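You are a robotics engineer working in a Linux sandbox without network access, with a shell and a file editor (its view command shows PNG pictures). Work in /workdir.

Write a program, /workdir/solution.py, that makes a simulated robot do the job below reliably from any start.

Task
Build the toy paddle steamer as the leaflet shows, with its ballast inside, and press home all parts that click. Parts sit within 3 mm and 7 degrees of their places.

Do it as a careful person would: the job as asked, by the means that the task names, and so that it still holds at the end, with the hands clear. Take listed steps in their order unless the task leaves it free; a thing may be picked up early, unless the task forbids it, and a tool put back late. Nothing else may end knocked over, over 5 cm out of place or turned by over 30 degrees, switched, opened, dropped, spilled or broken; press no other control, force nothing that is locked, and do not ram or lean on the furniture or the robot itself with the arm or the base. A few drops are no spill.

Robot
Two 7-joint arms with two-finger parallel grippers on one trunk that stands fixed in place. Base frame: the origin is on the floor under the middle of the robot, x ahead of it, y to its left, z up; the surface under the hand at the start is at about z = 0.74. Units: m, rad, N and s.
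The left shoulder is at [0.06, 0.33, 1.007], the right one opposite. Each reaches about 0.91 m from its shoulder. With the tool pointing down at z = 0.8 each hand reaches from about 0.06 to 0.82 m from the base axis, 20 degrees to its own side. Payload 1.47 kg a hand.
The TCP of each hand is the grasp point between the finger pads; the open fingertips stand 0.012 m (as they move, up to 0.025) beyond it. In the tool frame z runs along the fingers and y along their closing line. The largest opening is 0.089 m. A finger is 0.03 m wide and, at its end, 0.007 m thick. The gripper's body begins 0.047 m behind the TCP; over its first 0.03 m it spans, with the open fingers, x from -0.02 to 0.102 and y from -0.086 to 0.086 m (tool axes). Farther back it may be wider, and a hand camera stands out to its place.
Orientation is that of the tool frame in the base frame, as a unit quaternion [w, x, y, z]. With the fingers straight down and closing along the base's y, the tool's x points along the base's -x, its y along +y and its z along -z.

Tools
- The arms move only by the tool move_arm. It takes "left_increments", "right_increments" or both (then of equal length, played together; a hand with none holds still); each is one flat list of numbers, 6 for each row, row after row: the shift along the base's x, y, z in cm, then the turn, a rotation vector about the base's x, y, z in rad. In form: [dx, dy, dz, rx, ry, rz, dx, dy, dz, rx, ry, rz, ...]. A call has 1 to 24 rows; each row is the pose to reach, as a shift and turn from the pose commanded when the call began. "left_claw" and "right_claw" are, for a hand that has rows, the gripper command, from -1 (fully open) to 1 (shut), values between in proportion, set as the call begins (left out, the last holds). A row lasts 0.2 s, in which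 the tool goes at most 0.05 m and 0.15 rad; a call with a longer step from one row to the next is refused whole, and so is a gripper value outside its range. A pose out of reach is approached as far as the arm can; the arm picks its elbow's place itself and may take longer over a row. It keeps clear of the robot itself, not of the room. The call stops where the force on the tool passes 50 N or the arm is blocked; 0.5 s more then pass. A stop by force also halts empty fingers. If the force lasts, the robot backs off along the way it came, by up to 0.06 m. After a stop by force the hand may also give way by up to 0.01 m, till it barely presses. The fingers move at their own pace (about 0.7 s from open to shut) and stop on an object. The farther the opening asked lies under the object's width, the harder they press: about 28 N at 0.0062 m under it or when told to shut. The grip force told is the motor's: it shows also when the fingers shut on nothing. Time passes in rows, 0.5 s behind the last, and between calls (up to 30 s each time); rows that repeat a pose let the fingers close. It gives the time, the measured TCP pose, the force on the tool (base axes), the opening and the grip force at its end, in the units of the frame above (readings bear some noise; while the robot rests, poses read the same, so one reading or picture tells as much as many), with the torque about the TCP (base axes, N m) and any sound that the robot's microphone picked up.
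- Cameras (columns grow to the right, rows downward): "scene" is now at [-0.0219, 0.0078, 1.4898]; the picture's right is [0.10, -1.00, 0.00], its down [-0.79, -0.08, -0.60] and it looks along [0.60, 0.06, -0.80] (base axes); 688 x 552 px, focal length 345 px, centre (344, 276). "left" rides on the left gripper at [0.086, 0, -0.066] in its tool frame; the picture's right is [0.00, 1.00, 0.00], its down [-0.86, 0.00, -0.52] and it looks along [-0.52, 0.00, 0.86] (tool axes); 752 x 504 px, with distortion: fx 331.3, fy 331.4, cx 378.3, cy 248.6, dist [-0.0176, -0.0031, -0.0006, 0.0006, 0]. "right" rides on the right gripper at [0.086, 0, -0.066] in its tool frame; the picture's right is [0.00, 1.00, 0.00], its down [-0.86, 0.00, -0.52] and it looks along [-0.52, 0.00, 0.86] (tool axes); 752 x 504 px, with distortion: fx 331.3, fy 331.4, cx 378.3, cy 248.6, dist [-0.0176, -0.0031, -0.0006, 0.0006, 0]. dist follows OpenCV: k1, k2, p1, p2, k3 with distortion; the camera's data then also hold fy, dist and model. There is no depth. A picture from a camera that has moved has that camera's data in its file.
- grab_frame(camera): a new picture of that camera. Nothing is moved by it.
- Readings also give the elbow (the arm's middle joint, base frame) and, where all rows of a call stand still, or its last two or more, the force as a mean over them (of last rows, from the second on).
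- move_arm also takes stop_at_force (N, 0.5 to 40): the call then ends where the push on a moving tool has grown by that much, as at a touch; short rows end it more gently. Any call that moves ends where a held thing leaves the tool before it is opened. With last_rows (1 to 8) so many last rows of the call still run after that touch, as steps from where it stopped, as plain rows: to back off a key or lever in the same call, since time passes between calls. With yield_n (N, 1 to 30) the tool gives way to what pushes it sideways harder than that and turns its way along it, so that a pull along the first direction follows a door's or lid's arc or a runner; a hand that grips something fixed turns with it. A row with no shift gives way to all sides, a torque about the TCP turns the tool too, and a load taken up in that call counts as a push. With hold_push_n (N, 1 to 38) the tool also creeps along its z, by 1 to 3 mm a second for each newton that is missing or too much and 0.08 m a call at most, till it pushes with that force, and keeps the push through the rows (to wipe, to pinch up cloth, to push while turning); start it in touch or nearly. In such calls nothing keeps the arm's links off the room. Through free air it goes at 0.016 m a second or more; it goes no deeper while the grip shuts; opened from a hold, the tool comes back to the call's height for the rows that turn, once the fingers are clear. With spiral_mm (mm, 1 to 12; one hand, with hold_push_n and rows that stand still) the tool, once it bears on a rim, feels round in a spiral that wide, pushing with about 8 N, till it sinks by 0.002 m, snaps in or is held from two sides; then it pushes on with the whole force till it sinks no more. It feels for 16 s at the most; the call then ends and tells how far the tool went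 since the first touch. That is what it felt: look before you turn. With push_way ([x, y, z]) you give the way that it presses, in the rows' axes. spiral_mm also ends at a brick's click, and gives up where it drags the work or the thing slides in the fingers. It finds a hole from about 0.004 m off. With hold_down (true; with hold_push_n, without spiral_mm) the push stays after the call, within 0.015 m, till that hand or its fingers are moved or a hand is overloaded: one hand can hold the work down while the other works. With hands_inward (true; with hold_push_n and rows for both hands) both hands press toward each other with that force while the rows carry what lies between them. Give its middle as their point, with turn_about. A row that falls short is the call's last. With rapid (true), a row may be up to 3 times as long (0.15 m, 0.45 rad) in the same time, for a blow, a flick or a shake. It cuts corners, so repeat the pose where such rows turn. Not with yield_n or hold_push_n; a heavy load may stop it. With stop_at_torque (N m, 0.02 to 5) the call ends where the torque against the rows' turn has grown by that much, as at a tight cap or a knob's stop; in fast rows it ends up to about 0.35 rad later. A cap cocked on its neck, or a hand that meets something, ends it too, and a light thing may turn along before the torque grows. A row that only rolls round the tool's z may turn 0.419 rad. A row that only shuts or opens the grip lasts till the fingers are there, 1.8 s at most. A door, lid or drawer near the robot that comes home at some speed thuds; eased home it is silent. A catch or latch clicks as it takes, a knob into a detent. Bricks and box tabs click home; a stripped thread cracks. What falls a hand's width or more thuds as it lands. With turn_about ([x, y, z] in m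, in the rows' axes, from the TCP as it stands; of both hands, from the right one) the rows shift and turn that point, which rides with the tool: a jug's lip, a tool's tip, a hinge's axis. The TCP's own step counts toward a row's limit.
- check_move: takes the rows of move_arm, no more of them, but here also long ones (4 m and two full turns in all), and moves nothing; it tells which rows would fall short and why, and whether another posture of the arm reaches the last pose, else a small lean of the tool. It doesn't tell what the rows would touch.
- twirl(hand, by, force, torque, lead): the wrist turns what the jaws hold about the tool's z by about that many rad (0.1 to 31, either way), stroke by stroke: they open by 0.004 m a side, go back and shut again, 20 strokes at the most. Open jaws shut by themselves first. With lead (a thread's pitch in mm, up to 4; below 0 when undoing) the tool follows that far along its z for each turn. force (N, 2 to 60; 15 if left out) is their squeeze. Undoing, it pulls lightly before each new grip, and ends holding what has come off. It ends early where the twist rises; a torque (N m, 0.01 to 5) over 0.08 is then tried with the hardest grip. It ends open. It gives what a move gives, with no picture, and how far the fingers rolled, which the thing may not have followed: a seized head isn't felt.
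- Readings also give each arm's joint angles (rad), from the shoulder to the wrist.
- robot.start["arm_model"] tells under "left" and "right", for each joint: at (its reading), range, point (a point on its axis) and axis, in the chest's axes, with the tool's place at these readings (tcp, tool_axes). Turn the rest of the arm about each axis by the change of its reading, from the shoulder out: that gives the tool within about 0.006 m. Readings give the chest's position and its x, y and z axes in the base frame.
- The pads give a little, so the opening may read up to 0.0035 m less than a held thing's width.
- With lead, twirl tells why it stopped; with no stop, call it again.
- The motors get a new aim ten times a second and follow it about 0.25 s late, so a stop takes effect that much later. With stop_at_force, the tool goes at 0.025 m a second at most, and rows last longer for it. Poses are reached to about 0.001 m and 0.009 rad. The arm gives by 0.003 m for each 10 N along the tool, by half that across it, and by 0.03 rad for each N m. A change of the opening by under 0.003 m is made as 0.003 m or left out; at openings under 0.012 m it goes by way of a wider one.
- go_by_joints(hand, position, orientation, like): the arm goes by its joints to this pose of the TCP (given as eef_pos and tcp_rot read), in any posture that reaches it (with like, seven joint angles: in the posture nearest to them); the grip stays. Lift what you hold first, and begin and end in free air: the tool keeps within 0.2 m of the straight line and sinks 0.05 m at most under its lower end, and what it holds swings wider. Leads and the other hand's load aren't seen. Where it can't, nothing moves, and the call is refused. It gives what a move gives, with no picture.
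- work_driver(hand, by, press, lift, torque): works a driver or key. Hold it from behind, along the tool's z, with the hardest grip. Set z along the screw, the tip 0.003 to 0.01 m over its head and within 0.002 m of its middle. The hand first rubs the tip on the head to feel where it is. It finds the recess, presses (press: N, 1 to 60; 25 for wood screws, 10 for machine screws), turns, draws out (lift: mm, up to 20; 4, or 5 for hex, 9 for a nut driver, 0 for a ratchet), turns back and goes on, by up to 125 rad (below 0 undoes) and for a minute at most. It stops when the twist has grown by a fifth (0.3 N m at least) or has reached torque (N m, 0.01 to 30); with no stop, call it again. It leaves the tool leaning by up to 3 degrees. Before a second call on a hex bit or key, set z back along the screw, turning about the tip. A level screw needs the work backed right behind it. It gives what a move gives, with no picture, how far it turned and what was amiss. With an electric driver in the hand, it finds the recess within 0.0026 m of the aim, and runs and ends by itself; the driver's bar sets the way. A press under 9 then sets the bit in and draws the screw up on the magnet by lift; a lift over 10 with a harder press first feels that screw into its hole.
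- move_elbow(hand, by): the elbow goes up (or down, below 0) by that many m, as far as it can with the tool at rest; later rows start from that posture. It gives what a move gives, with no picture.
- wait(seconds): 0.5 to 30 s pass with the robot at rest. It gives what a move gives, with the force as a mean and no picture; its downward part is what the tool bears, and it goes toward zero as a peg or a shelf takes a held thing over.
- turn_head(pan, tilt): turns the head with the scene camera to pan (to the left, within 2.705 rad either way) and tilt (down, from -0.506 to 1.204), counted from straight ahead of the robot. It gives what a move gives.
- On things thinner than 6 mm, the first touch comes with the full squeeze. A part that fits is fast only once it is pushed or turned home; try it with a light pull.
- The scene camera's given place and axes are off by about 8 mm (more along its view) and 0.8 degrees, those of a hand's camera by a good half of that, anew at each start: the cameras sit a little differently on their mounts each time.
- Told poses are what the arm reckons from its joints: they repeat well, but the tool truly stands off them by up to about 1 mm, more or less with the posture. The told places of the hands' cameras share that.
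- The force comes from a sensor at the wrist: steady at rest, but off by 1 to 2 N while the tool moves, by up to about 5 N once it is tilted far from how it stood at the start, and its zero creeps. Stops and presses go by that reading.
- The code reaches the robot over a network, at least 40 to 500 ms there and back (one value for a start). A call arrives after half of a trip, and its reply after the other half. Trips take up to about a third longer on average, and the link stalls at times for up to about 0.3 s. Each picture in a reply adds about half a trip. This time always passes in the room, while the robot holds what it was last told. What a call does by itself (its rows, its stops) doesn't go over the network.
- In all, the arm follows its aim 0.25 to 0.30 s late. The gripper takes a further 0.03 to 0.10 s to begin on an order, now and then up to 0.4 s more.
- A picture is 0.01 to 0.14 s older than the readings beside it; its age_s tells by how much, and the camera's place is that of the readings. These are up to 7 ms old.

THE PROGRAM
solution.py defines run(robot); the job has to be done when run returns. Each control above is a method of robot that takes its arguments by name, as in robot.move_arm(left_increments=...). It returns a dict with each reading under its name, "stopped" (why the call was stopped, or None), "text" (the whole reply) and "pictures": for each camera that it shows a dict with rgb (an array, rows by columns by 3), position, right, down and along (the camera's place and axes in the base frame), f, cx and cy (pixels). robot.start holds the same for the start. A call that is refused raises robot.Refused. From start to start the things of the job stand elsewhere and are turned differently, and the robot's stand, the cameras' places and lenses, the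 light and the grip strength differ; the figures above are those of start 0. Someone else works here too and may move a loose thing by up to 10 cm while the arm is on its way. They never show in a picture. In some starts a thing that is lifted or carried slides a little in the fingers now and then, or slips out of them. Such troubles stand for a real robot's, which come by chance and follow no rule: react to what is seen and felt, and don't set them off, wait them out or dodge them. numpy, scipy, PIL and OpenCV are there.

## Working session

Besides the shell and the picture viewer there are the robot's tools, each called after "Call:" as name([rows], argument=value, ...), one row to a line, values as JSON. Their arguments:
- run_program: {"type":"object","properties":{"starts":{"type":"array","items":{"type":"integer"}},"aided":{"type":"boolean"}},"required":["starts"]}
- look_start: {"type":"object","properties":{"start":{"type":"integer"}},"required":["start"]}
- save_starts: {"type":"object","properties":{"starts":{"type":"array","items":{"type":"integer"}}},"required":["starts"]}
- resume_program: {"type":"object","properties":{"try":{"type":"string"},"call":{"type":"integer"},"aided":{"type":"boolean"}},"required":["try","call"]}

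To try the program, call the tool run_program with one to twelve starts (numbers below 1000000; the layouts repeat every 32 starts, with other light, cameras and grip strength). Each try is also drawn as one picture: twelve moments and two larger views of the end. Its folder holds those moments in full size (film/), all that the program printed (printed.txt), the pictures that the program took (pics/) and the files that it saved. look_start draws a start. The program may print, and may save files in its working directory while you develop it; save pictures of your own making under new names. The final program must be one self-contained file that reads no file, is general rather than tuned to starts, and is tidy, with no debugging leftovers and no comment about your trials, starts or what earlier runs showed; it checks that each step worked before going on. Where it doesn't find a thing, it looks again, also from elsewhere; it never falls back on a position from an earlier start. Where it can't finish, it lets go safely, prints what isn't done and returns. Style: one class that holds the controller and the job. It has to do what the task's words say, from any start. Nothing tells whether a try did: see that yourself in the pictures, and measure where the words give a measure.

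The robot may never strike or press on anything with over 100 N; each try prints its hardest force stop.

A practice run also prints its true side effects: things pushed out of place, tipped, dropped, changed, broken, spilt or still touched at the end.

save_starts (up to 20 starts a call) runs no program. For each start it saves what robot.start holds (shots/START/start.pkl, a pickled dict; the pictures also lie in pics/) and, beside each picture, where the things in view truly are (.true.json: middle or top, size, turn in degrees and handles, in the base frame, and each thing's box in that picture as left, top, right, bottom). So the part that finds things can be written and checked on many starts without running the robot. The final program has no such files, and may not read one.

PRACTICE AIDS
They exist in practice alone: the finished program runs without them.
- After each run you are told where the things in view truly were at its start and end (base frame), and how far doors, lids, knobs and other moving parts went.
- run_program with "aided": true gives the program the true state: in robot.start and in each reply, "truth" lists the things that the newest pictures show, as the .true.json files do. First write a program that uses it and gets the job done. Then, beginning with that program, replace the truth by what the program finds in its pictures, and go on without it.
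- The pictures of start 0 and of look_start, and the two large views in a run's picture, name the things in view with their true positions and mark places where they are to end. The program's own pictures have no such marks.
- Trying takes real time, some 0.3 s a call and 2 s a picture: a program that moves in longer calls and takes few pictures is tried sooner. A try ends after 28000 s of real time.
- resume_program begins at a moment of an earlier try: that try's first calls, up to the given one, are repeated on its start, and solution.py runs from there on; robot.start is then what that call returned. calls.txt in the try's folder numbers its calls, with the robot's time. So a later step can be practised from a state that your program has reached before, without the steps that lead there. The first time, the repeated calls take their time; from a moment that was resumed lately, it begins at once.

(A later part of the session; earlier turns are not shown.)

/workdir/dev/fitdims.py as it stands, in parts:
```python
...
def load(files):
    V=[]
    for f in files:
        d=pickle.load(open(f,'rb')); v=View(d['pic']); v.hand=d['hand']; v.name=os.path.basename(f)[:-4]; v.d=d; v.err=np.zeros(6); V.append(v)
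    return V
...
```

```bash
cd /workdir && cat src/f_arm.py src/h_job.py
```

```text
# ---------------------------------------------------------------- the arms

SIDES = {"left": 1, "right": -1}
UPPER_ARM, FOREARM, LONGEST_SPAN = 297.7, 351.2, 642.0


def shoulder(hand):
    return np.array([60, 330 * SIDES[hand], 1007.0])


def angle_about(axis, start, end):
    return np.arctan2(np.linalg.det([axis, start, end]), start @ end)


def corner_angle(side, other, opposite):
    return np.arccos(np.clip((side ** 2 + other ** 2 - opposite ** 2) / (2 * side * other), -1, 1))


def posture(hand, pose):
    """How the arm reaches the pose with its elbow straight above the line from shoulder to wrist."""
    along = pose[:3, 2]
    flange = forearm = pose[:3, 3] - 247 * along - shoulder(hand)
    for _ in range(5):
        crank = unit(forearm - along * (forearm @ along))
        wrist = flange - 76 * crank
        span, outward_way = norm(wrist), unit(wrist * (1, 1, 0))
        rise = np.arcsin(wrist[2] / span)
        slope = rise - corner_angle(FOREARM, span, UPPER_ARM) - 0.2225
        forearm = outward_way * np.cos(slope) + EZ * np.sin(slope)
    lean, mirror = PI / 2 - rise - corner_angle(UPPER_ARM, span, FOREARM) - 0.1773, -SIDES[hand]
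    joints = [mirror * heading(wrist), lean, 0, PI / 2 - slope - lean,
              mirror * angle_about(forearm, np.cross(EZ, outward_way), np.cross(along, crank) * -1),
              np.arccos(forearm @ along), mirror * angle_about(along, crank, pose[:3, 0])]
    return Record(joints=np.array(joints), span=span, wrist=wrist + shoulder(hand), forearm=forearm)


def strain(arm):
    """How awkward a posture is; infinite where it is out of reach or too near a joint's limit."""
    roll, bend, twist = abs(arm.joints[4:])
    if not 190 < arm.span < LONGEST_SPAN or twist > 2.7 or roll > 2.4 or bend < 0.2:
        return np.inf
    return max(0, arm.span - 600) / 40 + 1.5 * max(0, twist - 1.4) ** 2 + 0.1 * twist + 3 * max(0, 0.45 - bend)


def tool_pose(place, bearing, lean=0.0, roll=0.0):
    """Fingers down and camera toward the bearing; then leaned that way, and rolled about the fingers."""
    return shift(*place) @ spin(EZ, bearing) @ spin(EY, -lean) @ spin(EZ, roll) @ OVERTURNED


def viewing_pose(hand, point, distance, lean, roll):
    """The tool's pose for its camera to look at the point, leaning away from the shoulder."""
    pose = tool_pose((0, 0, 0), heading(point - shoulder(hand)), lean, roll)
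    return shift(*(point - apply(pose, CAMERA_PLACE + distance * CAMERA_WAY))) @ pose


def route(hand, start, end):
    """Poses from start to end, turning the way round that the last joint's range allows."""
    swing = np.cross(start[:3, 2], end[:3, 2])
    swing = unit(swing) * np.arctan2(norm(swing), start[:3, 2] @ end[:3, 2])
    twist = angle_about(end[:3, 2], nudged(start, np.r_[0, 0, 0, swing])[:3, 0], end[:3, 0])
    wanted = SIDES[hand] * (posture(hand, start).joints[6] - posture(hand, end).joints[6])
    twist = wanted + wrap(twist - wanted)
    step = np.r_[end[:3, 3] - start[:3, 3], swing]
    count = int(max(norm(step[:3]) / 20, np.hypot(norm(swing), twist) / 0.065)) + 1
    return [nudged(start, step * share) @ spin(EZ, twist * share) for share in np.arange(count + 1) / count]


# ---------------------------------------------------------------- keeping clear of things

def surface(solids, spacing):
    """Points all over the solids' faces."""
    points = []
    for corners in solids:
        for a, b, c in corners[ConvexHull(corners).simplices]:
            count = int(max(norm(b - a), norm(c - a), norm(c - b)) / spacing) + 1
            u, v = np.array(np.triu_indices(count + 1))[..., None] / count
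            points.append(a + u * (b - a) + (1 - v) * (c - a))
    points = np.vstack(points)
    return points[np.unique((2 * points / spacing).round(), axis=0, return_index=True)[1]]


@cache
def finger_points(opening, deeper=0.0):
    return surface(finger_pieces(opening), 4) + deeper * EZ


BODY_POINTS = surface(body_pieces(), 16)
BALL = unit(np.random.default_rng(0).normal(size=(300, 3)))


def terrain(things):
    """The things' heights, each widened a little, some more and generously."""
    heights = height_map(things)
    return Record(fine=cv2.dilate(heights, disc(1)), middling=cv2.dilate(heights, disc(5)),
                  coarse=cv2.dilate(heights, disc(9)))


def headroom(heights, points):
    cells = np.clip((points[:, :2] - CORNER + 0.5).astype(int), 0, np.array(heights.shape) - 1)
    return (points[:, 2] - heights[cells[:, 0], cells[:, 1]]).min()


def links(hand, pose):
    """Points round the wrist and the forearm."""
    arm = posture(hand, pose)
    return np.vstack([arm.wrist - back * arm.forearm + 62 * BALL for back in (0, 80, 160)])


def awkwardness(hand, pose, width, gap, ground):
    """The cost of coming straight down to this pose with the fingers a gap wider than width on each side."""
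    cost = strain(posture(hand, pose))
    if cost < np.inf:
        opening = round(width + 2 * gap)
        fingers = apply(pose, finger_points(opening, round(tip_depth(width) - tip_depth(opening), 1)))
        room = headroom(ground.coarse, np.r_[apply(pose, BODY_POINTS), links(hand, pose)])
        if headroom(ground.fine, fingers) < 0.4 or room < 4 or posture(hand, shift(z=60) @ pose).span > 645:
            return np.inf
        cost += 0.6 * (headroom(ground.middling, fingers) < 0.4) + max(0, 20 - room) / 20
    return cost + 0.6 * (1 + pose[2, 2])


# ---------------------------------------------------------------- grips

TIP_CLEARANCE = 1.2


def grips(kind, floors, seated):
    """The ways to hold a part, each with the tool's pose in the part's frame. floors: the upward
    directions, in that frame, of the tables that the fingers must keep off."""
    ways = []
    for pair in KINDS[kind].grips:
        if any(abs(up @ pair.axis) > 0.2 for up in floors):
            continue
        sideways = abs(np.cross(pair.axis, EZ))
        face = np.array([sideways * a + EZ * z for a in np.arange(pair.across[0], pair.across[1] + 0.1, 2)
                         for z in np.arange(pair.heights[0], pair.heights[1] + 0.1)])
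        limits = [(up, (SHAPES[kind].corners @ up).min()) for up in floors] + [(EZ, pair.floor)] * seated
        for angle in rad(np.arange(-180, 180, 10)):
            tool = spin(pair.axis, angle) @ frame(rotation=np.c_[np.cross(pair.axis, -EZ), pair.axis, -EZ])
            across, along = tool[:3, 0], tool[:3, 2]
            if any(along @ up > -0.1 for up, _ in limits):
                continue
            aside, depth = np.mgrid[-20:20.1:1, -6:16.1:0.25].reshape(2, -1, 1)
            tips = face.mean(0) + aside * across + depth * along
            inside = np.minimum(15.5 - abs(face @ across - (tips @ across)[:, None]), (tips @ along)[:, None] - face @ along)
            hold = np.clip(inside / 4 - 0.2, 0, 1).mean(1) + 0.02 * np.minimum(inside, 8).mean(1) - 0.003 * abs(aside[:, 0])
            for up, level in limits:
                hold[tips @ up - 15.5 * abs(across @ up) < level + TIP_CLEARANCE] = 0
            if hold.max() > 0.25:
                tool = shift(*(tips[hold.argmax()] - along * tip_depth(pair.width))) @ tool
                ways += [Record(tool=tool @ spin(EZ, turn), width=pair.width, cost=4 * (1.15 - hold.max()))
                         for turn in (0, PI)]
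    return sorted(ways, key=lambda way: way.cost)


def likenesses(kind, pose):
    """The poses that look the same as this one and have the same side up."""
    folds = KINDS[kind].folds if abs(pose[2, 2]) > 0.9 else 1
    return [pose @ spin(EZ, 2 * PI * k / folds) for k in range(folds)]


def carries(part, goals, seated, others, hands=SIDES):
    """The ways to take the part to one of the goals in one grip, the easiest first."""
    before, after, ways = terrain([part, *others]), terrain(others), []
    floors = [part.pose[2, :3]] + [goals[0][2, :3]] * (not seated)
    for grip in grips(part.kind, floors, seated):
        if len(ways) > 8 and grip.cost > ways[8].cost:
            break
        gap = min(7, (FULL_OPENING - grip.width) / 2)
        for hand in hands:
            starts = [(awkwardness(hand, pose @ grip.tool, grip.width, gap, before), pose)
                      for pose in likenesses(part.kind, part.pose)]
            taking, start = min(starts, key=lambda entry: entry[0])
            for goal in goals if taking < np.inf else []:
                cost = grip.cost + taking + awkwardness(hand, goal @ grip.tool, grip.width, 2, after)
                if cost < np.inf:
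                    ways.append(Record(hand=hand, grip=grip, gap=gap, start=start, goal=goal, cost=cost))
        ways.sort(key=lambda way: way.cost)
    return ways


# ---------------------------------------------------------------- the job

def joint(name, kind, base, place, overlap):
    """A part's seat: where it is on its base, and how far the two overlap there."""
    return Record(name=name, kind=kind, base=base, seat=shift(*place), overlap=overlap)


# The leaflet's steps after the hull, in their order.
STEPS = [
    [joint("ballast", "ballast", "hull", (-16, 0, 3), 7)],
    [joint("paddle wheel", "wheel", "hull", (-140, 0, 29.7), 13)],
    [joint("main deck", "deck", "hull", (0, 0, 28), 7)],
    [joint("long cabin", "cabin", "main deck", (-46.2, 0, 10), 12)],
    [joint("sun deck", "sun deck", "long cabin", (0, 0, 22), 8)],
    [joint("aft funnel", "funnel", "sun deck", (-37, 0, 12), 12),
     joint("fore funnel", "funnel", "sun deck", (-8, 0, 12), 12)],
    [joint("aft band", "band", "aft funnel", (0, 0, 26.1), 20),
     joint("fore band", "band", "fore funnel", (0, 0, 26.1), 20)],
    [joint("wheelhouse", "wheelhouse", "sun deck", (31, 0, 12), 8)],
    [joint("roof", "roof", "wheelhouse", (0, 0, 19), 7)],
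    [joint("life ring", "ring", "main deck", (75.8, 0, 10), 16)],
    [joint("port barrel", "barrel", "main deck", (36, 18, 10), 9),
     joint("starboard barrel", "barrel", "main deck", (36, -18, 10), 9)],
    [joint("mast", "mast", "main deck", (75.8, 0, 10.5), 15.5)],
    [joint("mast lamp", "lamp", "mast", (0, 0, 63.5), 10.5)],
]
# Views of the table for the left hand, mirrored for the right: x, y, distance, lean, roll.
SURVEY = [(420, 420, 330, 0.1, 0), (690, 440, 320, 0.55, 0), (720, 120, 320, 0.62, 0),
          (600, 40, 300, 0.25, 1.6), (450, 80, 330, 0.1, 0), (600, 40, 300, 0.3, -1.6)]
CAMERA_SPREAD = (6, 6, 6, 0.008, 0.008, 0.008, 0.007, 1.5, 1.5, 0.001)


def home(hand):
    place = np.array([480, 470 * SIDES[hand], 1030])
    return tool_pose(place, heading(place - shoulder(hand)))


def steps_between(start, end, length, turn=0.13):
    step = offset(end, start)
    count = int(max(norm(step[:3]) / length, norm(step[3:]) / turn)) + 1
    return [nudged(start, step * k / count) for k in range(1, count + 1)]


def rows_along(poses):
    """The path through the poses in rows that the arm takes at an even pace."""
    fine = [poses[0]] + [pose for start, end in zip(poses, poses[1:]) for pose in steps_between(start, end, 4, 0.015)]
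    steps = np.array([offset(end, start) for start, end in zip(fine, fine[1:])])
    laps = np.cumsum(np.maximum(norm(steps[:, :3], axis=1) / 32, norm(steps[:, 3:], axis=1) / 0.12)).astype(int)
    return [fine[i + 1] for i in np.flatnonzero(np.diff(laps))] + [poses[-1]]


@cache
def finger_shape(opening):
    return shape(finger_pieces(opening))


@cache
def part_points(kind):
    return surface(SHAPES[kind].solids, 8)


def seat_poses(kind, seat):
    """All the poses in which a part is right in its seat."""
    rolls = rad([0, 15, -15, 30, -30]) if kind == "wheel" else [0]
    return [pose @ spin(EY, roll) for pose in likenesses(kind, seat) for roll in rolls]


class Setback(Exception):
    """Something did not go as planned; the step has to be looked at afresh."""


class Shipwright:
    """Works the robot and builds the boat."""

    def __init__(self, robot):
        self.robot = robot
        self.note(robot.start)
        self.aim = dict(self.tool)
        self.errors = {hand: np.zeros(10) for hand in SIDES}
        self.table, self.fixtures, self.loose, self.boat = None, [], [], {}
        self.held = None

    # ------------------------------------------------------------ moving

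    def note(self, reply):
        self.reply = reply
        self.tool = {hand: frame(1000 * np.array(reply[f"{hand}_eef_pos"]),
                                 Rotation.from_quat(np.roll(reply[f"{hand}_tcp_rot"], -1)).as_matrix())
                     for hand in SIDES}
        self.opening = {hand: 1000 * reply[f"{hand}_opening"] for hand in SIDES}

    def follow(self, hand, poses, opening=None, **options):
        """Sends the tool through the poses, one a row. Tells whether it got to the last."""
        if opening is not None:
            options[f"{hand}_claw"] = float(np.clip(1 - 2 * opening / FULL_OPENING, -1, 1))
        for first in range(0, len(poses), 21):
            batch = poses[first:first + 21]
            rows = np.array([offset(pose, self.aim[hand]) for pose in batch]) * (0.1, 0.1, 0.1, 1, 1, 1)
            self.note(self.robot.move_arm(**{f"{hand}_increments": rows.ravel().tolist()}, **options))
            miss = offset(self.tool[hand], batch[-1])
            if self.reply["stopped"] or "now the measured" in self.reply["text"]:
                self.aim[hand] = self.tool[hand]
                if self.reply["stopped"] or norm(miss[:3]) > 4 or norm(miss[3:]) > 0.04:
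                    return False
            else:
                self.aim[hand] = nudged(batch[-1], 0.25 * miss * (norm(miss[:3]) < 1.5))
        return True

    def slide(self, hand, target, pace=30.0, **options):
        """Goes straight to the target, pace mm a row."""
        return self.follow(hand, steps_between(self.aim[hand], target, pace), **options)

    def grip(self, hand, opening):
        self.follow(hand, [self.aim[hand]] * 2, opening)

    def things(self, *without):
        return [thing for thing in (*self.fixtures, *self.loose, *self.boat.values())
                if not any(thing is other for other in without)]

    def bulk(self, hand):
        """Points on the hand and on what it holds, in the tool's frame."""
        load = [apply(self.held.in_tool, part_points(self.held.part.kind))] if self.held else []
        return np.vstack([finger_points(2 * round(self.opening[hand] / 2))[::3], BODY_POINTS, *load])

    def ground(self):
        return terrain(self.things(self.held and self.held.part))

    def travel(self, hand, target):
        """Goes to the target, over everything that is in the way."""
        path, ground, bulk = route(hand, self.aim[hand], target), self.ground(), self.bulk(hand)
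        needed = np.array([pose[2, 3] + max(0, 16 - headroom(ground.coarse, np.r_[apply(pose, bulk), links(hand, pose)]))
                           for pose in path])
        needed = np.maximum(needed, np.where(needed > [pose[2, 3] for pose in path], needed, 0)[
            np.clip(np.arange(len(path)) + [[-1], [1]], 0, len(path) - 1)].max(0))
        heights = np.minimum(np.maximum.accumulate(needed), np.maximum.accumulate(needed[::-1])[::-1])
        high = [shift(z=height - pose[2, 3]) @ pose for height, pose in zip(heights, path)]
        rows = rows_along([path[0], high[0]]) + rows_along(high) + rows_along([high[-1], target])
        if not self.follow(hand, rows):
            raise Setback(f"the {hand} arm did not get where it was sent")

    def rest(self, hand):
        """Takes the hand out of the way and sets its elbow upright."""
        target = home(hand)
        if norm(offset(self.aim[hand], target)) > 5:
            self.travel(hand, target)
        joints = posture(hand, target).joints
        if abs(self.reply[f"{hand}_joint angles"] - joints).max() > 0.25:
            self.note(self.robot.go_by_joints(hand=hand, position=(target[:3, 3] / 1000).tolist(), like=joints.tolist(),
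                                              orientation=np.roll(Rotation.from_matrix(target[:3, :3]).as_quat(), 1).tolist()))
            self.aim[hand] = self.tool[hand]

    def use(self, hand):
        """Makes room for this hand."""
        for other in SIDES:
            if other != hand:
                self.rest(other)

    # ------------------------------------------------------------ looking

    def look(self, hand):
        picture = self.robot.grab_frame(camera=hand)["pictures"][hand]
        fingers = Record(shape=finger_shape(round(self.opening[hand])), pose=self.tool[hand])
        view = new_view(picture, self.errors[hand], [fingers])
        view.hand = hand
        return view

    def survey(self):
        views = []
        for hand, side in SIDES.items():
            self.use(hand)
            self.rest(hand)
            for x, y, distance, lean, roll in SURVEY:
                self.travel(hand, viewing_pose(hand, np.array([x, side * y, TABLE]), distance, lean, side * roll))
                views.append(self.look(hand))
        return views

    def calibrate(self, views, things, reaches):
        """Fits the things and the cameras' errors to the views together."""
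        cameras = {hand: freedom([view for view in views if view.hand == hand], None, CAMERA_SPREAD) for hand in SIDES}
        for hand, camera in cameras.items():
            camera.step = self.errors[hand]
        fit(views, [on_table(thing) for thing in things], things, reaches, cameras.values())
        self.errors = {hand: camera.step for hand, camera in cameras.items()}

    def take_stock(self):
        """Finds the table, the leaflet and all parts, and learns how the cameras sit."""
        views = self.survey()
        self.table, leaflet = find_table(views)
        self.fixtures = [leaflet]
        hulls = distinct(sum((find("hull", [view], self.table, self.fixtures, 1) for view in views[3::6]), []))
        self.boat["hull"] = hulls[0]
        self.calibrate(views, hulls[:1], (16, 16, 12, 12, 9, 9, 6, 6, 4, 4, 2.5))
        for _ in range(2):
            for kind, sort in KINDS.items():
                missing = sort.count - sum(thing.kind == kind for thing in self.things())
                if missing:
                    self.loose += find(kind, views, self.table, self.things(), missing)
            self.calibrate(views, self.things(leaflet), (6, 4, 4, 2.5, 2.5, 1.5, 1.5))
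        for mast in [thing for thing in self.loose if thing.kind == "mast"]:
            self.fixtures.append(new_thing("holder", shift(*mast.pose[:2, 3], TABLE)))
        return views

    def refit(self, view, thing):
        """Fits a thing that should still be where it was last seen."""
        pose = thing.pose
        matches = fit([view], [on_table(thing, 3, 0.5)], self.things(), (9, 6, 4, 2.5, 1.5, 1.5))
        thing.score = agreement(matches, 0.15 * len(thing.shape.core))
        if thing.score < 0.45:
            thing.pose = pose
            raise Setback(f"the {thing.kind} is not where it was")

    # ------------------------------------------------------------ handling

    def pick(self, part, way):
        hand, grip = way.hand, way.grip
        self.use(hand)
        self.rest(hand)
        self.grip(hand, grip.width + 2 * way.gap)
        in_part = inv(part.pose) @ way.start @ grip.tool
        self.travel(hand, shift(z=50) @ part.pose @ in_part)
        self.refit(self.look(hand), part)
        grasp = part.pose @ in_part
        self.slide(hand, shift(z=40) @ grasp)
        if not self.slide(hand, grasp, 4, stop_at_force=8) and self.tool[hand][2, 3] > grasp[2, 3] + 1.5:
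            raise Setback(f"the fingers met something over the {part.kind}")
        self.grip(hand, 0)
        if not -5 < self.opening[hand] - grip.width < 2:
            raise Setback(f"the fingers missed the {part.kind}")
        in_tool = inv(self.tool[hand]) @ part.pose @ in_part @ inv(grip.tool)
        in_tool = shift(y=(inv(grip.tool) - in_tool)[1, 3]) @ frame(in_tool[:3, 3], grip.tool[:3, :3].T)
        self.held = Record(hand=hand, part=part, grip=grip, in_tool=in_tool, taken=in_tool)
        self.slide(hand, shift(z=20) @ self.aim[hand], 5)

    def sight(self, step):
        """Looks at the held part and at its seat from both sides, and fits them."""
        held, base = self.held, self.boat[step.base]
        hand, ground, views = held.hand, self.ground(), []
        target = shift(z=step.overlap + 12) @ base.pose @ held.on_base @ inv(held.in_tool)
        across = unit(target[:3, 1] * (1, 1, 0))
        reach = np.ptp(apply(held.in_tool, held.part.shape.corners)[:, 1]) / 2 + 14
        for side in (1, -1):
            pose = shift(*(side * reach * across)) @ target
            self.travel(hand, shift(z=max(0, 10 - headroom(ground.middling, apply(pose, self.bulk(hand))))) @ pose)
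            views.append(self.look(hand))
            views[-1].tool = self.tool[hand]
        self.fit_held(views)
        self.fit_boat(views, base)
        return views

    def fit_held(self, views):
        held = self.held
        riding = [Record(**vars(view)) for view in views]
        for view in riding:
            view.pose, view.screens = inv(view.tool) @ view.pose, [Record(shape=view.screens[0].shape, pose=np.eye(4))]
        part = new_thing(held.part.kind, held.taken)
        hold = shift(*apply(held.taken, apply(held.grip.tool, (0, 0, tip_depth(held.grip.width) - 6))))
        matches = fit(riding, [freedom([part], hold, (1.5, 0.3, 1.0, 0.006, 0.03, 0.006))], [], (10, 7, 5, 3, 2, 1.5))
        held.in_tool, held.score = part.pose, agreement(matches)
        for view in views:
            view.screens.append(new_thing(part.kind, view.tool @ part.pose))

    def fit_boat(self, views, base):
        fixed = [part for part in self.boat.values() if part.kind != "wheel"]
        others = self.things(self.held and self.held.part)
        matches = fit(views, [freedom(fixed, shift(*base.pose[:3, 3]), (5, 5, 0.7, 0.003, 0.003, 0.05))], others,
                      (12, 8, 5, 3, 2, 1.5))
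        self.boat_score = agreement(matches)
        fit(views, [freedom([base], base.pose, (0.4, 0.4, 0.3, 0.002, 0.002, 0.005))], others, (2.5, 1.5, 1.5))

    def plan(self, choices):
        """The easiest way to bring a loose part to one of these seats."""
        ways = []
        for step in choices:
            goals = seat_poses(step.kind, self.boat[step.base].pose @ step.seat)
            for part in self.loose:
                if part.kind == step.kind:
                    for way in carries(part, goals, True, self.things(part))[:1]:
                        way.step, way.part = step, part
                        ways.append(way)
        return min(ways, key=lambda way: way.cost, default=None)


def run(robot):
    Shipwright(robot).build()
```

```bash
cd /workdir && cat dev/log.py dev/ex5.py dev/lib.py dev/m.py dev/t_plan.py dev/t_cal.py dev/t_find.py dev/mk.sh; ls runs runs/007_start1 | head -80
```

```text
# ---- development harness
import pickle, time, traceback
np.set_printoptions(suppress=True, linewidth=220, precision=2)
LOG = open("log.txt", "w", buffering=1)
def log(*a): print(*a, file=LOG)
def draw(v, things, f=2):
    im = cv2.resize(np.clip(v.image, 0, 255).astype(np.uint8)[:, :, ::-1], None, fx=f, fy=f, interpolation=cv2.INTER_CUBIC)
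    for t in things:
        if len(t.shape.core) == 0: continue
        X, _, _ = visible_edges(Record(**{**vars(v), "screens": [s for s in v.screens if s is not t]}), t, things)
        for u in (project(v, X) + .5) * f - .5 if len(X) else []:
            cv2.circle(im, (int(u[0] * 16), int(u[1] * 16)), 12, (255, 0, 0) if t.kind in ("cabin", "deck", "mast", "ballast", "wheel", "lamp") else (255, 255, 255), -1, cv2.LINE_AA, 4)
    return im[::-1, ::-1]
COUNT = [0]
def dump(name, v, things):
    COUNT[0] += 1
    name = f"v{COUNT[0]:03d}_{name.replace(' ', '_')}"
    cv2.imwrite(name + ".jpg", draw(v, things))
    pickle.dump(dict(picture=v.picture, errors=v.errors, tool=v.screens[0].pose, opening=v.opening, hand=v.hand, things=[(t.kind, t.pose) for t in things]), open(name + ".pkl", "wb"))
    return name
class Spy:
    def __init__(s, robot): s.r, s.n, s.start, s.Refused = robot, 0, robot.start, robot.Refused
    def __getattr__(s, name):
        def call(**a):
            s.n += 1
            r = getattr(s.r, name)(**a)
            if name == "grab_frame": s.picture = r["pictures"][a["camera"]]; s.truth = r.get("truth")
            sound = {k: v for k, v in r.items() if "sound" in k or "hear" in k}
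            if r.get("stopped") or sound or "short" in r["text"]: log(f"      [{s.n}] {name}", (r.get("stopped") or r["text"].split("\n")[0])[:150], sound or "")
            return r
        return call
_look = Shipwright.look
def look(self, hand):
    v = _look(self, hand); v.picture, v.errors, v.opening = self.robot.picture, self.errors[hand], self.opening[hand]
    return v
Shipwright.look = look
def hole_ratio(t, views):
    out = []
    for z, up in ((0, -1), (22, 1)):
        tot, w = 0.75 * 0.01, 0.01
        for v in views:
            c = apply(t.pose, (0, 0, z)); way = v.pose[:3, 3] - c; cs = up * t.pose[:3, 2] @ unit(way)
            if cs > 0.3 and in_sight(v, c[None], ())[0]:
                a, b = (pick_from(v.image, project(v, apply(t.pose, circle(12) * r + z * EZ))[None]).mean() for r in (1.5, 6))
                k = (cs * 300 / norm(way)) ** 2; tot += k * a / b; w += k
        out.append(tot / w)
    return out
def run(robot):
    S = Shipwright(Spy(robot)); t0 = time.time()
    try:
        views = S.take_stock()
        log("errors", {h: (e * (1, 1, 1, 1e3, 1e3, 1e3, 1e3, 1, 1, 1e3)).round(1).tolist() for h, e in S.errors.items()})
        log([(t.kind, middle_of(t).round(1).tolist(), round(float(getattr(t, "score", 0)), 2)) for t in S.things()])
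        for v in views: dump("survey", v, S.things())
        for t in S.loose:
            if t.kind == "barrel":
                r = hole_ratio(t, views); log("hole", r)
                if r[0] > r[1]: t.pose = t.pose @ shift(z=22) @ spin(EY, PI)
        for ch in STEPS:
            ch = list(ch)
            while ch:
                w = S.plan(ch)
                if not w: log("NO PLAN", ch[0].name); break
                st, p, h = w.step, w.part, w.hand; ch = [c for c in ch if c is not st]
                log(f"== {st.name} {h} cost {w.cost:.1f} call {S.robot.n} clock {S.reply['clock']} real {time.time()-t0:.0f}")
                P0 = p.pose
                S.pick(p, w)
                log("  refit", offset(p.pose, P0) * (1, 1, 1, 57, 57, 57), round(p.score, 2), "opening", S.opening[h], w.grip.width, S.reply[h + "_gripper_force"])
                base = S.boat[st.base]; S.held.on_base = inv(base.pose) @ w.goal; B0 = base.pose
                V = S.sight(st)
                log("  held", offset(S.held.in_tool, S.held.taken) * (1, 1, 1, 57, 57, 57), round(S.held.score, 2), "boat", offset(base.pose, B0) * (1, 1, 1, 57, 57, 57), round(S.boat_score, 2), np.array(S.reply[h + "_joint angles"]))
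                for v in V: dump(st.name, v, S.things(p) + [v.screens[-1]])
                target = base.pose @ S.held.on_base @ inv(S.held.in_tool)
                S.travel(h, shift(z=st.overlap + 4) @ target)
                def state(n): log(f"  {n}", offset(S.tool[h], target) * (1, 1, 1, 57, 57, 57), np.array(S.reply[h + "_force"]), np.array(S.reply[h + "_ft_torque"]), round(S.opening[h], 1))
                state("hover")
                S.slide(h, shift(z=-4) @ target, 1.5, stop_at_force=4); state("touch4")
                if S.tool[h][2, 3] - target[2, 3] > st.overlap - 1.5:
                    v = S.look(h); dump("rim", v, S.things(p) + [new_thing(p.kind, S.tool[h] @ S.held.in_tool)])
                    S.follow(h, [S.aim[h]] * 2, hold_push_n=12, spiral_mm=4, push_way=[0, 0, -1]); log(S.reply["text"][:400]); state("spiral"); S.aim[h] = S.tool[h]
                for F in (10, 20, 30):
                    S.slide(h, shift(z=-18) @ S.aim[h], 1, stop_at_force=F); state(f"push{F}")
                    if st.kind in ("ring", "ballast"): break
                if st.name == "main deck": log(S.reply["text"])
                v = S.look(h); dump("pushed", v, S.things(p) + [new_thing(p.kind, S.tool[h] @ S.held.in_tool)])
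                S.grip(h, w.grip.width + 5); state("open")
                S.held = None; S.loose = [t for t in S.loose if t is not p]
                p.pose = base.pose @ st.seat; S.boat[st.name] = p
                S.slide(h, shift(z=45) @ S.aim[h], 10)
                v = S.look(h); S.fit_boat([v], base); p.pose = P0 = base.pose @ st.seat
                m = fit([v], [freedom([p], p.pose, (.5, .5, 2, .02, .5 if p.kind == "wheel" else .02, .02))], S.things(), (8, 5, 3, 2, 1.5))
                log("  seated", offset(p.pose, P0) * (1, 1, 1, 57, 57, 57), round(agreement(m), 2)); dump("seated", v, S.things())
                if p.kind != "wheel": p.pose = P0
        for h in SIDES: S.rest(h)
    except Exception:
        log(traceback.format_exc())
    log("end", S.robot.n, S.reply["clock"], time.time() - t0)
import glob,pickle,json,sys,os,time
for f in sorted(glob.glob('/workdir/src/[a-h]_*.py')): exec(compile(open(f).read(),f,'exec'))
NAMES={'toy hull':'hull','ballast block':'ballast','paddle wheel':'wheel','funnel band':'band','toy mast':'mast','life ring':'ring','main deck':'deck','long cabin':'cabin','sun deck':'sun deck','wheelhouse':'wheelhouse','wheelhouse roof':'roof','toy funnel':'funnel','toy barrel':'barrel'}
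def q2m(q): return Rotation.from_quat([q[1],q[2],q[3],q[0]]).as_matrix()
def truth_things(T):
    out=[]
    for t in T:
        k=NAMES.get(t['name'])
        if not k: continue
        c=np.array(t['centre'])*1000; S=SHAPES[k]; R=spin(EZ,rad(t['yaw']))
        if k=='funnel': R=R@spin(EY,PI/2)
        if k=='barrel': R=R@spin(EY,-PI/2)
        P=shift(*c)@R@shift(*-S.middle)
        if k!='mast': P[2,3]+=740-apply(P,S.corners)[:,2].min()
        out.append(Record(kind=k,shape=S,pose=P))
    return out
def start_truth(s):
    T={}
    for c in ['scene','left','right']:
        for t in json.load(open(f'/workdir/shots/{s}/pics/000_{c}.true.json'))['things']: T[(t['name'],tuple(t['centre']))]=t
    return truth_things(T.values())
def draw(v,things,f=2,col=(255,255,255),others=None):
    im=cv2.resize(np.clip(v.image,0,255).astype(np.uint8)[:,:,::-1],None,fx=f,fy=f,interpolation=cv2.INTER_CUBIC)
    for t in things:
        X,_,_=visible_edges(v,t,things if others is None else others)
        if len(X):
            for u in (project(v,X)+.5)*f-.5: cv2.circle(im,(int(u[0]*16),int(u[1]*16)),10,col if t.kind not in('cabin','deck','mast','ballast') else (255,0,0),-1,cv2.LINE_AA,4)
    return im
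np.set_printoptions(suppress=True,linewidth=220,precision=2)
def load_dump(f,errors=None):
    d=pickle.load(open(f,'rb'))
    v=new_view(d['picture'],d['errors'] if errors is None else errors[d['hand']],[Record(shape=finger_shape(round(d['opening'])),pose=d['tool'])])
    v.hand,v.tool,v.name=d['hand'],d['tool'],os.path.basename(f)[:-4]; v.things=[new_thing(k,p) for k,p in d['things']]
    return v
def show(e): return (e*(1,1,1,1e3,1e3,1e3,1e3,1,1,1e3)).round(1)
import sys,cv2,numpy as np,os
# m.py cols scale x0,y0,x1,y1 files -> /tmp/m.png
cols,sc,box=int(sys.argv[1]),float(sys.argv[2]),[int(x) for x in sys.argv[3].split(',')]
ims=[]
for f in sys.argv[4:]:
    im=cv2.imread(f)[box[1]:box[3],box[0]:box[2]]
    im=cv2.resize(im,None,fx=sc,fy=sc,interpolation=cv2.INTER_CUBIC if sc>=1 else cv2.INTER_AREA)
    cv2.putText(im,os.path.basename(f)[:-4],(4,14),0,0.5,(0,255,255),1); ims.append(im)
while len(ims)%cols: ims.append(ims[0]*0)
cv2.imwrite('/tmp/m.png',np.vstack([np.hstack(ims[i:i+cols]) for i in range(0,len(ims),cols)]))
exec(open('/workdir/dev/lib.py').read())
np.set_printoptions(suppress=True,linewidth=200,precision=2)
for h,sd in SIDES.items():
    for x,y,d,l,r in SURVEY:
        P=viewing_pose(h,np.array([x,sd*y,TABLE]),d,l,sd*r); a=posture(h,P)
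        if sd>0 and not sys.argv[2:]: print(P[:3,3],round(a.span),a.joints)
def desc(w):
    A=w.start@w.grip.tool; B=w.goal@w.grip.tool
    return f"{w.hand[0]} c{w.cost:.1f} t{np.degrees(np.arccos(-A[2,2])):.0f}/{np.degrees(np.arccos(-B[2,2])):.0f} q{posture(w.hand,A).joints[6]:.1f}/{posture(w.hand,B).joints[6]:.1f}"
LEAF={1:(813,38,1.5),2:(848,31,3),3:(801,-48,1.5),5:(822,0,0),7:(896,147,3),8:(826,24,0),9:(826,-26,0),12:(920,-28,9),14:(858,62,10.5),15:(785,-81,-10.5),0:(795,77,0)}
def layout(s):
    TH=load_survey(s)[1] if os.path.exists(f'/workdir/runs/006_start{s}') else start_truth(s)
    S=Shipwright.__new__(Shipwright); S.held=None
    x,y,a=LEAF.get(s,(880,30,0)); S.fixtures=[new_thing('leaflet',shift(x,y,TABLE)@spin(EZ,rad(a)))]
    S.boat={'hull':[t for t in TH if t.kind=='hull'][0]}; S.loose=[t for t in TH if t.kind!='hull']
    S.fixtures+=[new_thing('holder',shift(*t.pose[:2,3],TABLE)) for t in TH if t.kind=='mast']
    return S
N=__name__;__name__='x'; exec(open('/workdir/dev/t_fit.py').read())
if N=='__main__':
  for s in map(int,sys.argv[1].split(',')):
    S=layout(s); out=[]; t0=time.time()
    for ch in STEPS:
        ch=list(ch)
        while ch:
            w=S.plan(ch); P=[t for t in S.loose if t.kind==ch[0].kind]
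            if w: st,p=w.step,w.part; out.append(st.kind+' '+desc(w))
            else: st=ch[0]; p=P[0] if P else None; out.append(st.kind.upper()+(' NONE '+str(middle_of(p)[:2].round()) if p else ' ?'))
            S.loose=[t for t in S.loose if t is not p]; ch=[c for c in ch if c is not st]
            S.boat[st.name]=new_thing(st.kind,S.boat[st.base].pose@st.seat)
    H=S.boat['hull'].pose
    print(s,round(time.time()-t0),'hull',H[:2,3].round(),round(np.degrees(heading(H[:3,0]))),'; '.join(out),flush=True)
exec(open('/workdir/dev/lib.py').read())
V=[load_dump(f) for f in sorted(glob.glob(sys.argv[1]+'/v*survey.pkl'))]
TH=[t for t in V[0].things if t.kind not in('leaflet','holder')]
M=[freedom([v for v in V if v.hand==h],None,CAMERA_SPREAD) for h in SIDES]
for it in range(6):
    ms=fit(V,[on_table(t,rise=0.03) for t in TH],TH,(6,4,4,2.5,2.5,1.5,1.5) if it else (16,12,9,6,4,2.5,1.5),M)
    print(show(M[0].step),show(M[1].step),np.round([agreement([m for m in ms if m.view is v]) for v in V],2))
    for t in TH: t.pose[2,3]+=(744 if t.kind=='mast' else 740)-apply(t.pose,t.shape.corners)[:,2].min()
print([(t.kind,middle_of(t).round(1).tolist()) for t in TH])
for v in V:
    m=freedom([v],None,(1,1,1,.003,.003,.003,1e-6,1e-4,1e-4,1e-6)); base=M[v.hand=='right'].step
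    v.told=v.pose.copy(); v.optics=np.r_[v.focal,v.centre,v.lens]; correct(v,np.zeros(10))
    ms=fit([v],[freedom([t],t.pose,[1e-3]*3+[1e-6]*3) for t in TH],TH,(4,2.5,1.5,1.5),[m])
    print(v.name,v.hand,show(m.step)[:6],v.pose[:3,:3]@m.step[:3],round(agreement(ms),2),len(ms))
__name__='x'; exec(open('/workdir/dev/t_fit.py').read())
np.set_printoptions(suppress=True,linewidth=200)
for s in map(int,sys.argv[1:]):
    V,TH,T=load_survey(s); P,E=pickle.load(open(f'dev/fit{s}.pkl','rb'))
    for v in V: correct(v,E[v.hand=='right'])
    t0=time.time(); b=0; TB,L=find_table(V); known=[L]; out=[]
    for k,K in KINDS.items():
        F=find(k,V,TB,known,K.count); txt=[]
        for t in F:
            c=[u for u in TH if u.kind==k]
            if c:
                u=min(c,key=lambda u:norm(middle_of(u)-middle_of(t))); ax=2 if k in('funnel','barrel') else 0
                e=norm(middle_of(u)-middle_of(t)); a=abs(wrap((heading(u.pose[:3,ax])-heading(t.pose[:3,ax]))*(K.folds if K.folds<24 else 1)))
                txt.append(f'{t.score:.2f}'+(f'({e:.1f},{np.degrees(a):.0f})' if e<20 else ''))
            else: txt.append(f'{t.score:.2f}')
        out.append(k+' '+' '.join(txt)); known+=F[:K.count]
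        if k=='mast': known.append(new_thing('holder',shift(*F[0].pose[:2,3],TABLE)))
    print(s,round(time.time()-t0),'leaflet',L.pose[:2,3].round(),np.degrees(heading(L.pose[:3,0])).round(1),round(b,2)); print('   '+'; '.join(out))
#!/bin/bash
cd /workdir
if [ -z "$1" ]; then cat src/*.py > solution.py; else cat src/*.py dev/log.py dev/$1.py > solution.py; fi
python -m py_compile solution.py
runs:
002_start1
003_start0
004_start0
005_start0
006_start1
006_start12
006_start14
006_start15
006_start2
006_start3
006_start5
006_start7
006_start8
006_start9
007_start1

runs/007_start1:
calls.txt
film
film.png
log.txt
pics
printed.txt
solution.py
v001_survey.jpg
v001_survey.pkl
v002_survey.jpg
v002_survey.pkl
v003_survey.jpg
v003_survey.pkl
v004_survey.jpg
v004_survey.pkl
v005_survey.jpg
v005_survey.pkl
v006_survey.jpg
v006_survey.pkl
v007_survey.jpg
v007_survey.pkl
v008_survey.jpg
v008_survey.pkl
v009_survey.jpg
v009_survey.pkl
v010_survey.jpg
v010_survey.pkl
v011_survey.jpg
v011_survey.pkl
v012_survey.jpg
v012_survey.pkl
v013_ballast.jpg
v013_ballast.pkl
v014_ballast.jpg
v014_ballast.pkl
v015_pushed.jpg
v015_pushed.pkl
v016_seated.jpg
v016_seated.pkl
v017_paddle_wheel.jpg
v017_paddle_wheel.pkl
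v018_paddle_wheel.jpg
v018_paddle_wheel.pkl
v019_pushed.jpg
v019_pushed.pkl
v020_seated.jpg
v020_seated.pkl
v021_main_deck.jpg
v021_main_deck.pkl
v022_main_deck.jpg
v022_main_deck.pkl
v023_pushed.jpg
v023_pushed.pkl
v024_seated.jpg
v024_seated.pkl
v025_long_cabin.jpg
v025_long_cabin.pkl
v026_long_cabin.jpg
v026_long_cabin.pkl
v027_pushed.jpg
v027_pushed.pkl
v028_seated.jpg
```

View /workdir/start0/pics/000_scene.png

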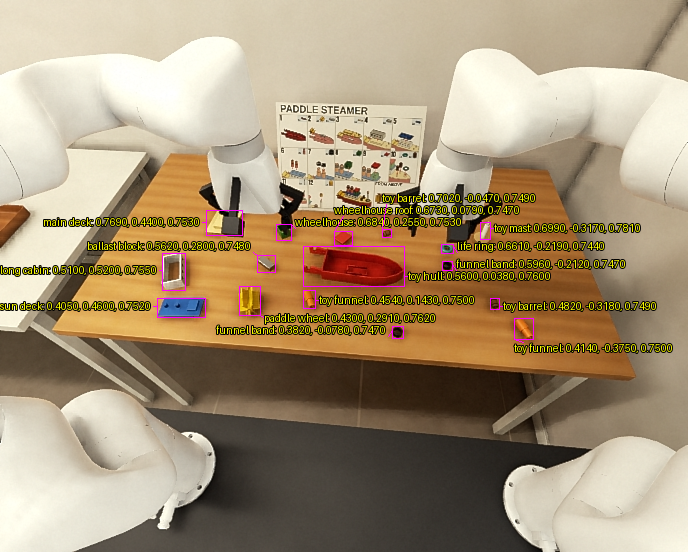

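```bash
cd /workdir && ls runs/004_start0 runs/005_start0 runs/003_start0 runs/002_start1 | head -120; cat runs/007_start1/log.txt; cat runs/007_start1/printed.txt | tail -30
```

```text
runs/002_start1:
pics

runs/003_start0:
all.pkl
calls.txt
film
film.png
l_0.075_-0.13.pkl
l_0.075_0.13.pkl
l_0.075_0.pkl
l_0.15_-0.13.pkl
l_0.15_0.13.pkl
l_0.15_0.pkl
l_0.235_-0.13.pkl
l_0.235_0.13.pkl
l_0.235_0.pkl
pics
printed.txt
solution.py

runs/004_start0:
ballast_145_0_0.125.pkl
ballast_55_0_0.125.pkl
band_-90_0_0.12.pkl
band_0_-20_0.12.pkl
band_0_31_0.14.pkl
barrel_-175_0_0.12.pkl
barrel_-265_-20_0.12.pkl
barrel_-85_-20_0.12.pkl
bow_-5_31_0.155.pkl
bow_85_0_0.135.pkl
cabin_111_-15_0.125.pkl
cabin_201_0_0.13.pkl
cabin_21_-10_0.125.pkl
cabin_21_31_0.15.pkl
calls.txt
cap_0_0_0.135.pkl
cap_90_-15_0.125.pkl
deck_10_0_0.16.pkl
deck_86_-20_0.16.pkl
deck_86_0_0.18.pkl
deckaft_10_-20_0.125.pkl
deckaft_86_25_0.14.pkl
film
film.png
funnel_116_0_0.13.pkl
funnel_206_-10_0.13.pkl
funnel_26_0_0.13.pkl
funnelb_-157_0_0.12.pkl
funnelb_-247_-20_0.12.pkl
funnelb_-67_-20_0.12.pkl
house_0_25_0.145.pkl
house_125_-10_0.125.pkl
house_35_-10_0.125.pkl
hull_-5_-15_0.2.pkl
hull_-5_31_0.19.pkl
hull_175_-15_0.2.pkl
hull_265_0_0.22.pkl
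hull_85_0_0.2.pkl
mast_-90_-25_0.15.pkl
mast_-90_0_0.16.pkl
mast_0_-25_0.15.pkl
mid_-5_0_0.135.pkl
mid_-5_31_0.155.pkl
pics
printed.txt
ring_0_-20_0.12.pkl
ring_0_25_0.14.pkl
roof_0_0_0.135.pkl
roof_53_-10_0.135.pkl
solution.py
stern_-5_-25_0.125.pkl
stern_-5_31_0.14.pkl
stern_175_-20_0.125.pkl
stern_265_-20_0.125.pkl
stern_85_0_0.125.pkl
sun_15_-22_0.125.pkl
sun_15_31_0.145.pkl
sun_185_-15_0.125.pkl
sun_95_0_0.125.pkl
wheel_107_0_0.13.pkl
wheel_17_-20_0.13.pkl
wheel_17_31_0.15.pkl
wheel_197_-15_0.13.pkl

runs/005_start0:
calls.txt
film
film.png
grip_-1_-180.pkl
grip_-1_-270.pkl
grip_-1_-90.pkl
grip_0_-180.pkl
grip_0_-270.pkl
grip_1_-180.pkl
grip_1_-270.pkl
grip_1_-90.pkl
open_-0.5.pkl
open_-1.pkl
open_0.3.pkl
open_0.6.pkl
open_0.8.pkl
open_0.pkl
open_1.pkl
pics
printed.txt
solution.py
errors {'left': [-3.3, -3.0, 2.0, -7.4, -2.7, -0.2, 6.0, 0.2, -1.1, 0.6], 'right': [-5.2, -1.4, -4.9, 1.6, -11.1, 7.1, -3.2, -1.6, -0.9, 1.3]}
[('leaflet', [893.0, 40.4, 868.0], 0.0), ('holder', [660.2, -324.7, 748.8], 0.0), ('deck', [701.8, 355.5, 752.5], 0.72), ('sun deck', [462.5, 470.5, 750.8], 0.71), ('cabin', [490.8, 350.2, 754.4], 0.9), ('wheelhouse', [621.2, 238.9, 752.6], 0.72), ('roof', [630.4, -139.3, 746.2], 0.63), ('ring', [439.2, -131.0, 744.0], 0.55), ('funnel', [404.7, 65.3, 749.5], 0.52), ('ballast', [666.9, -7.9, 747.3], 0.53), ('band', [618.4, -81.0, 746.2], 0.66), ('band', [516.5, -322.9, 745.4], 0.56), ('barrel', [445.3, -60.6, 748.1], 0.7), ('barrel', [550.2, -139.8, 747.7], 0.61), ('wheel', [388.2, 227.2, 761.3], 0.56), ('lamp', [382.7, -61.5, 747.5], 0.76), ('mast', [660.2, -324.7, 781.0], 0.58), ('hull', [528.5, 67.6, 759.2], 0.92)]
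hole [np.float64(0.972399906160663), np.float64(0.38762243885735836)]
hole [np.float64(0.9811468091000892), np.float64(0.40709715418164993)]
== ballast right cost 2.5 call 32 clock 65.3 real 72
  refit [-0.61 -0.86 -0.23 -0.    0.    0.15] 0.64 opening 50.0 50 27.8
  held [-0.52  0.12  0.48  0.12  1.51 -0.17] 0.68 boat [-1.36 -0.67 -1.    0.07 -0.05 -0.12] 0.86 [ 0.5   0.79  0.32  1.45 -0.28  0.94  1.01]
  hover [-0.58  0.04 11.32  0.12  0.07  0.14] [ 0.5  0.2 -1.4] [-0.03  0.07  0.  ] 50.0
      [47] move_arm stopped in row 10 (right hand): the force on the tool changed by as much as was asked; the commanded pose now lies on the row's line, as far along as  
  touch4 [ 0.32  0.14  1.52 -0.01 -0.15  0.14] [0.3 0.  0.1] [-0.03  0.04  0.01] 50.0
      [48] move_arm stopped in row 9 (right hand): the force on the tool changed by as much as was asked; the commanded pose now lies on the row's line, as far along as t 
  push10 [ 0.02  0.44  1.42 -0.14 -0.37  0.02] [ 0.2 -0.1  0.2] [-0.04  0.01  0.01] 50.0
  open [ 0.32 -0.26  1.32 -0.33  0.1   0.03] [0.1 0.  0. ] [0.   0.03 0.  ] 55.3
  seated [-0.31  0.12  0.01  0.2  -0.81  0.04] 0.95
== paddle wheel left cost 1.1 call 52 clock 127.0 real 114
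  refit [-0.04 -0.72  0.11  0.01  0.   -0.66] 0.9 opening 27.3 27.6 27.9
  held [ 0.21 -0.42 -2.67  0.99 -0.84 -0.69] 0.36 boat [ 1.63  0.32  1.62  0.03  0.02 -0.04] 0.85 [ 0.02  0.55  0.22  1.68 -0.08  1.27  0.15]
  hover [ 0.51 -0.69 17.68 -0.09 -0.16 -0.22] [ 0.1  0.  -0.6] [ 0.01  0.03 -0.01] 27.3
      [66] move_arm stopped in row 15 (left hand): the force on the tool changed by as much as was asked; the commanded pose now lies on the row's line, as far along as t 
  touch4 [ 0.21  0.31  0.68 -0.06 -0.05 -0.11] [-0.3 -0.2  0.1] [ 0.04  0.   -0.01] 27.3
      [67] move_arm stopped in row 14 (left hand): the force on the tool changed by as much as was asked; the commanded pose now lies on the row's line, as far along as t 
  push10 [ 1.81  2.31 -3.62  0.17 -0.29 -0.04] [-1.2 -0.6  3.3] [ 0.    0.05 -0.01] 27.3
      [68] move_arm stopped in row 14 (left hand): the force on the tool changed by as much as was asked; the commanded pose now lies on the row's line, as far along as t 
  push20 [ 4.01  2.11 -3.52  0.17 -0.29 -0.04] [ 0.2 -1.   2.9] [ 0.02  0.15 -0.02] 27.3
      [69] move_arm stopped in row 19 (left hand): the force on the tool changed by as much as was asked; the commanded pose now lies on the row's line, as far along as t 
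  push30 [ 5.31  2.61 -4.22  0.1  -0.51 -0.37] [-2.7  0.1  3.6] [ 0.03  0.12 -0.06] 27.3
  open [ 5.51  1.41 -2.82 -0.07 -0.5  -0.69] [-1.2 -1.   3.2] [ 0.02  0.02 -0.04] 32.5
  seated [ 0.91  0.39 -0.7  -1.85  0.3   0.09] 0.92
== main deck left cost 2.4 call 73 clock 169.9 real 151
  refit [ 0.65 -0.22  0.63 -0.02  0.08 -0.15] 0.89 opening 39.9 40 27.5
  held [-0.34  0.53  0.29 -0.16 -0.08  0.13] 0.59 boat [-0.55 -0.42  0.84 -0.25 -0.01  0.11] 0.94 [ 0.08  0.62  0.49  1.69 -0.35  0.93 -1.01]
  hover [-0.31  0.69  8.5   0.02  0.26  0.08] [ 0.4 -0.2 -0.9] [0.02 0.06 0.  ] 39.9
      [87] move_arm stopped in row 8 (left hand): the force on the tool changed by as much as was asked; the commanded pose now lies on the row's line, as far along as th 
  touch4 [-0.01  0.29  2.1   0.17  0.09  0.08] [ 0.1 -0.4  0.4] [0.1  0.02 0.01] 39.9
      [88] move_arm stopped in row 8 (left hand): the force on the tool changed by as much as was asked; the commanded pose now lies on the row's line, as far along as th 
  push10 [0.19 0.09 2.   0.17 0.09 0.08] [-0.3 -0.1  0.5] [0.14 0.01 0.01] 39.9
      [89] move_arm stopped in row 13 (left hand): the force on the tool changed by as much as was asked; the commanded pose now lies on the row's line, as far along as t {'heard': 'snap'}
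  push20 [ 0.49 -0.11  0.8   0.33  0.08  0.08] [ 0.1 -0.2  0. ] [0.16 0.05 0.01] 39.9
      [90] move_arm stopped in row 17 (left hand): the force on the tool changed by as much as was asked; the commanded pose now lies on the row's line, as far along as t 
  push30 [0.79 0.19 0.8  0.17 0.09 0.08] [ 0.6 -0.8 -0.1] [0.11 0.01 0.02] 39.9
clock: 206.6
left_eef_pos: [0.5283, 0.0624, 0.8035]
left_tcp_rot: [-0.001, -0.653, 0.757, 0.0]
left_force: [0.6, -0.8, -0.1]
left_ft_torque: [0.11, 0.01, 0.02]
left_opening: 0.0399
left_gripper_force: 27.9
left_joint angles: [0.051, 0.504, 0.508, 1.937, -0.337, 0.785, -0.97]
left_elbow: [0.2399, 0.2952, 1.241]
right_eef_pos: [0.4796, -0.4703, 1.0298]
right_tcp_rot: [-0.001, 0.987, -0.16, -0.002]
right_force: [0.1, 0.0, -0.3]
right_ft_torque: [0.0, 0.01, 0.0]
right_opening: 0.0553
right_gripper_force: 0.1
right_joint angles: [-0.23, -0.119, -0.087, 1.99, -0.01, 1.276, 0.007]
right_elbow: [0.0759, -0.3381, 1.3038]
left joints allow a turn about the tool's z of: [2.443, -4.887]
chest position: [-0.0001, -0.0003, 1.007]
chest axes: [[1.0, 0.0, 0.0], [0.0, 1.0, 0.0], [0.0, 0.0, 1.0]]
head pan, tilt: [0.131, 0.96]
stopped in row 17 (left hand): the force on the tool changed by as much as was asked; the commanded pose now lies on the row's line, as far along as the tool got
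  open [0.49 0.69 0.5  0.17 0.09 0.08] [ 0.3 -0.4 -0.7] [0.06 0.05 0.  ] 44.8
  seated [ 0.44 -0.08  0.27  0.22 -0.2   0.19] 0.84
== long cabin left cost 1.8 call 94 clock 209.9 real 191
  refit [ 0.88  0.6   0.44 -0.02  0.01 -0.12] 0.96 opening 46.9 47.2 27.7
  held [-1.    0.47  0.05 -0.15 -0.05  0.08] 0.79 boat [ 0.29 -0.3  -0.53 -0.03  0.04  0.16] 0.7 [ 0.13  0.65  0.56  1.62 -0.69  1.22 -0.77]
  hover [-0.64  0.19 15.88  0.21  0.19 -0.09] [ 0.2 -0.1 -0.5] [0.03 0.02 0.01] 46.9
      [109] move_arm stopped in row 12 (left hand): the force on the tool changed by as much as was asked; the commanded pose now lies on the row's line, as far along as t 
  touch4 [ 0.16 -0.11  1.88  0.21  0.19 -0.09] [ 0.2 -0.1  0.2] [0.   0.03 0.01] 46.9
      [110] move_arm stopped in row 7 (left hand): the force on the tool changed by as much as was asked; the commanded pose now lies on the row's line, as far along as th 
  push10 [ 0.26 -0.51  1.78  0.11 -0.04 -0.13] [-0.1  0.1  0.6] [0.03 0.04 0.01] 46.9
      [111] move_arm stopped in row 13 (left hand): the force on the tool changed by as much as was asked; the commanded pose now lies on the row's line, as far along as t 
  push20 [ 0.56 -0.51  1.68  0.11 -0.07  0.02] [-0.4  0.2  1.2] [0.01 0.01 0.  ] 46.9
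      [112] move_arm stopped in row 18 (left hand): the force on the tool changed by as much as was asked; the commanded pose now lies on the row's line, as far along as t {'heard': 'snap'}
  push30 [ 0.16 -0.71  0.48  0.27 -0.05 -0.13] [-0.6  0.2  1.4] [ 0.15 -0.02  0.  ] 46.9
  open [-0.34  0.09 -0.02 -0.15 -0.12 -0.07] [ 0.3 -0.2 -0.2] [0.03 0.04 0.02] 52.2
  seated [-0.05 -0.35  0.26  0.07 -0.08  0.03] 0.99
NO PLAN sun deck
Traceback (most recent call last):
  File "solution.py", line 1261, in run
    w = S.plan(ch)
  File "solution.py", line 1187, in plan
    goals = seat_poses(step.kind, self.boat[step.base].pose @ step.seat)
                                  ~~~~~~~~~^^^^^^^^^^^
KeyError: 'sun deck'

end 116 253.4 230.28316378593445
```

```bash
cd /workdir && ls runs/003_start0/pics | head -30; python - <<'E'
import pickle,cv2,numpy as np
d=pickle.load(open('runs/003_start0/l_0.15_0.pkl','rb'))
print(type(d), d.keys() if hasattr(d,'keys') else len(d))
E
```

```text
000_left.json
000_left.png
000_right.json
000_right.png
000_scene.json
000_scene.png
004_left.json
004_left.png
006_left.json
006_left.png
008_left.json
008_left.png
011_left.json
011_left.png
013_left.json
013_left.png
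015_left.json
015_left.png
018_left.json
018_left.png
020_left.json
020_left.png
023_left.json
023_left.png
025_left.json
025_left.png
<class 'dict'> dict_keys(['pic', 'pose', 'truth', 'open'])
```

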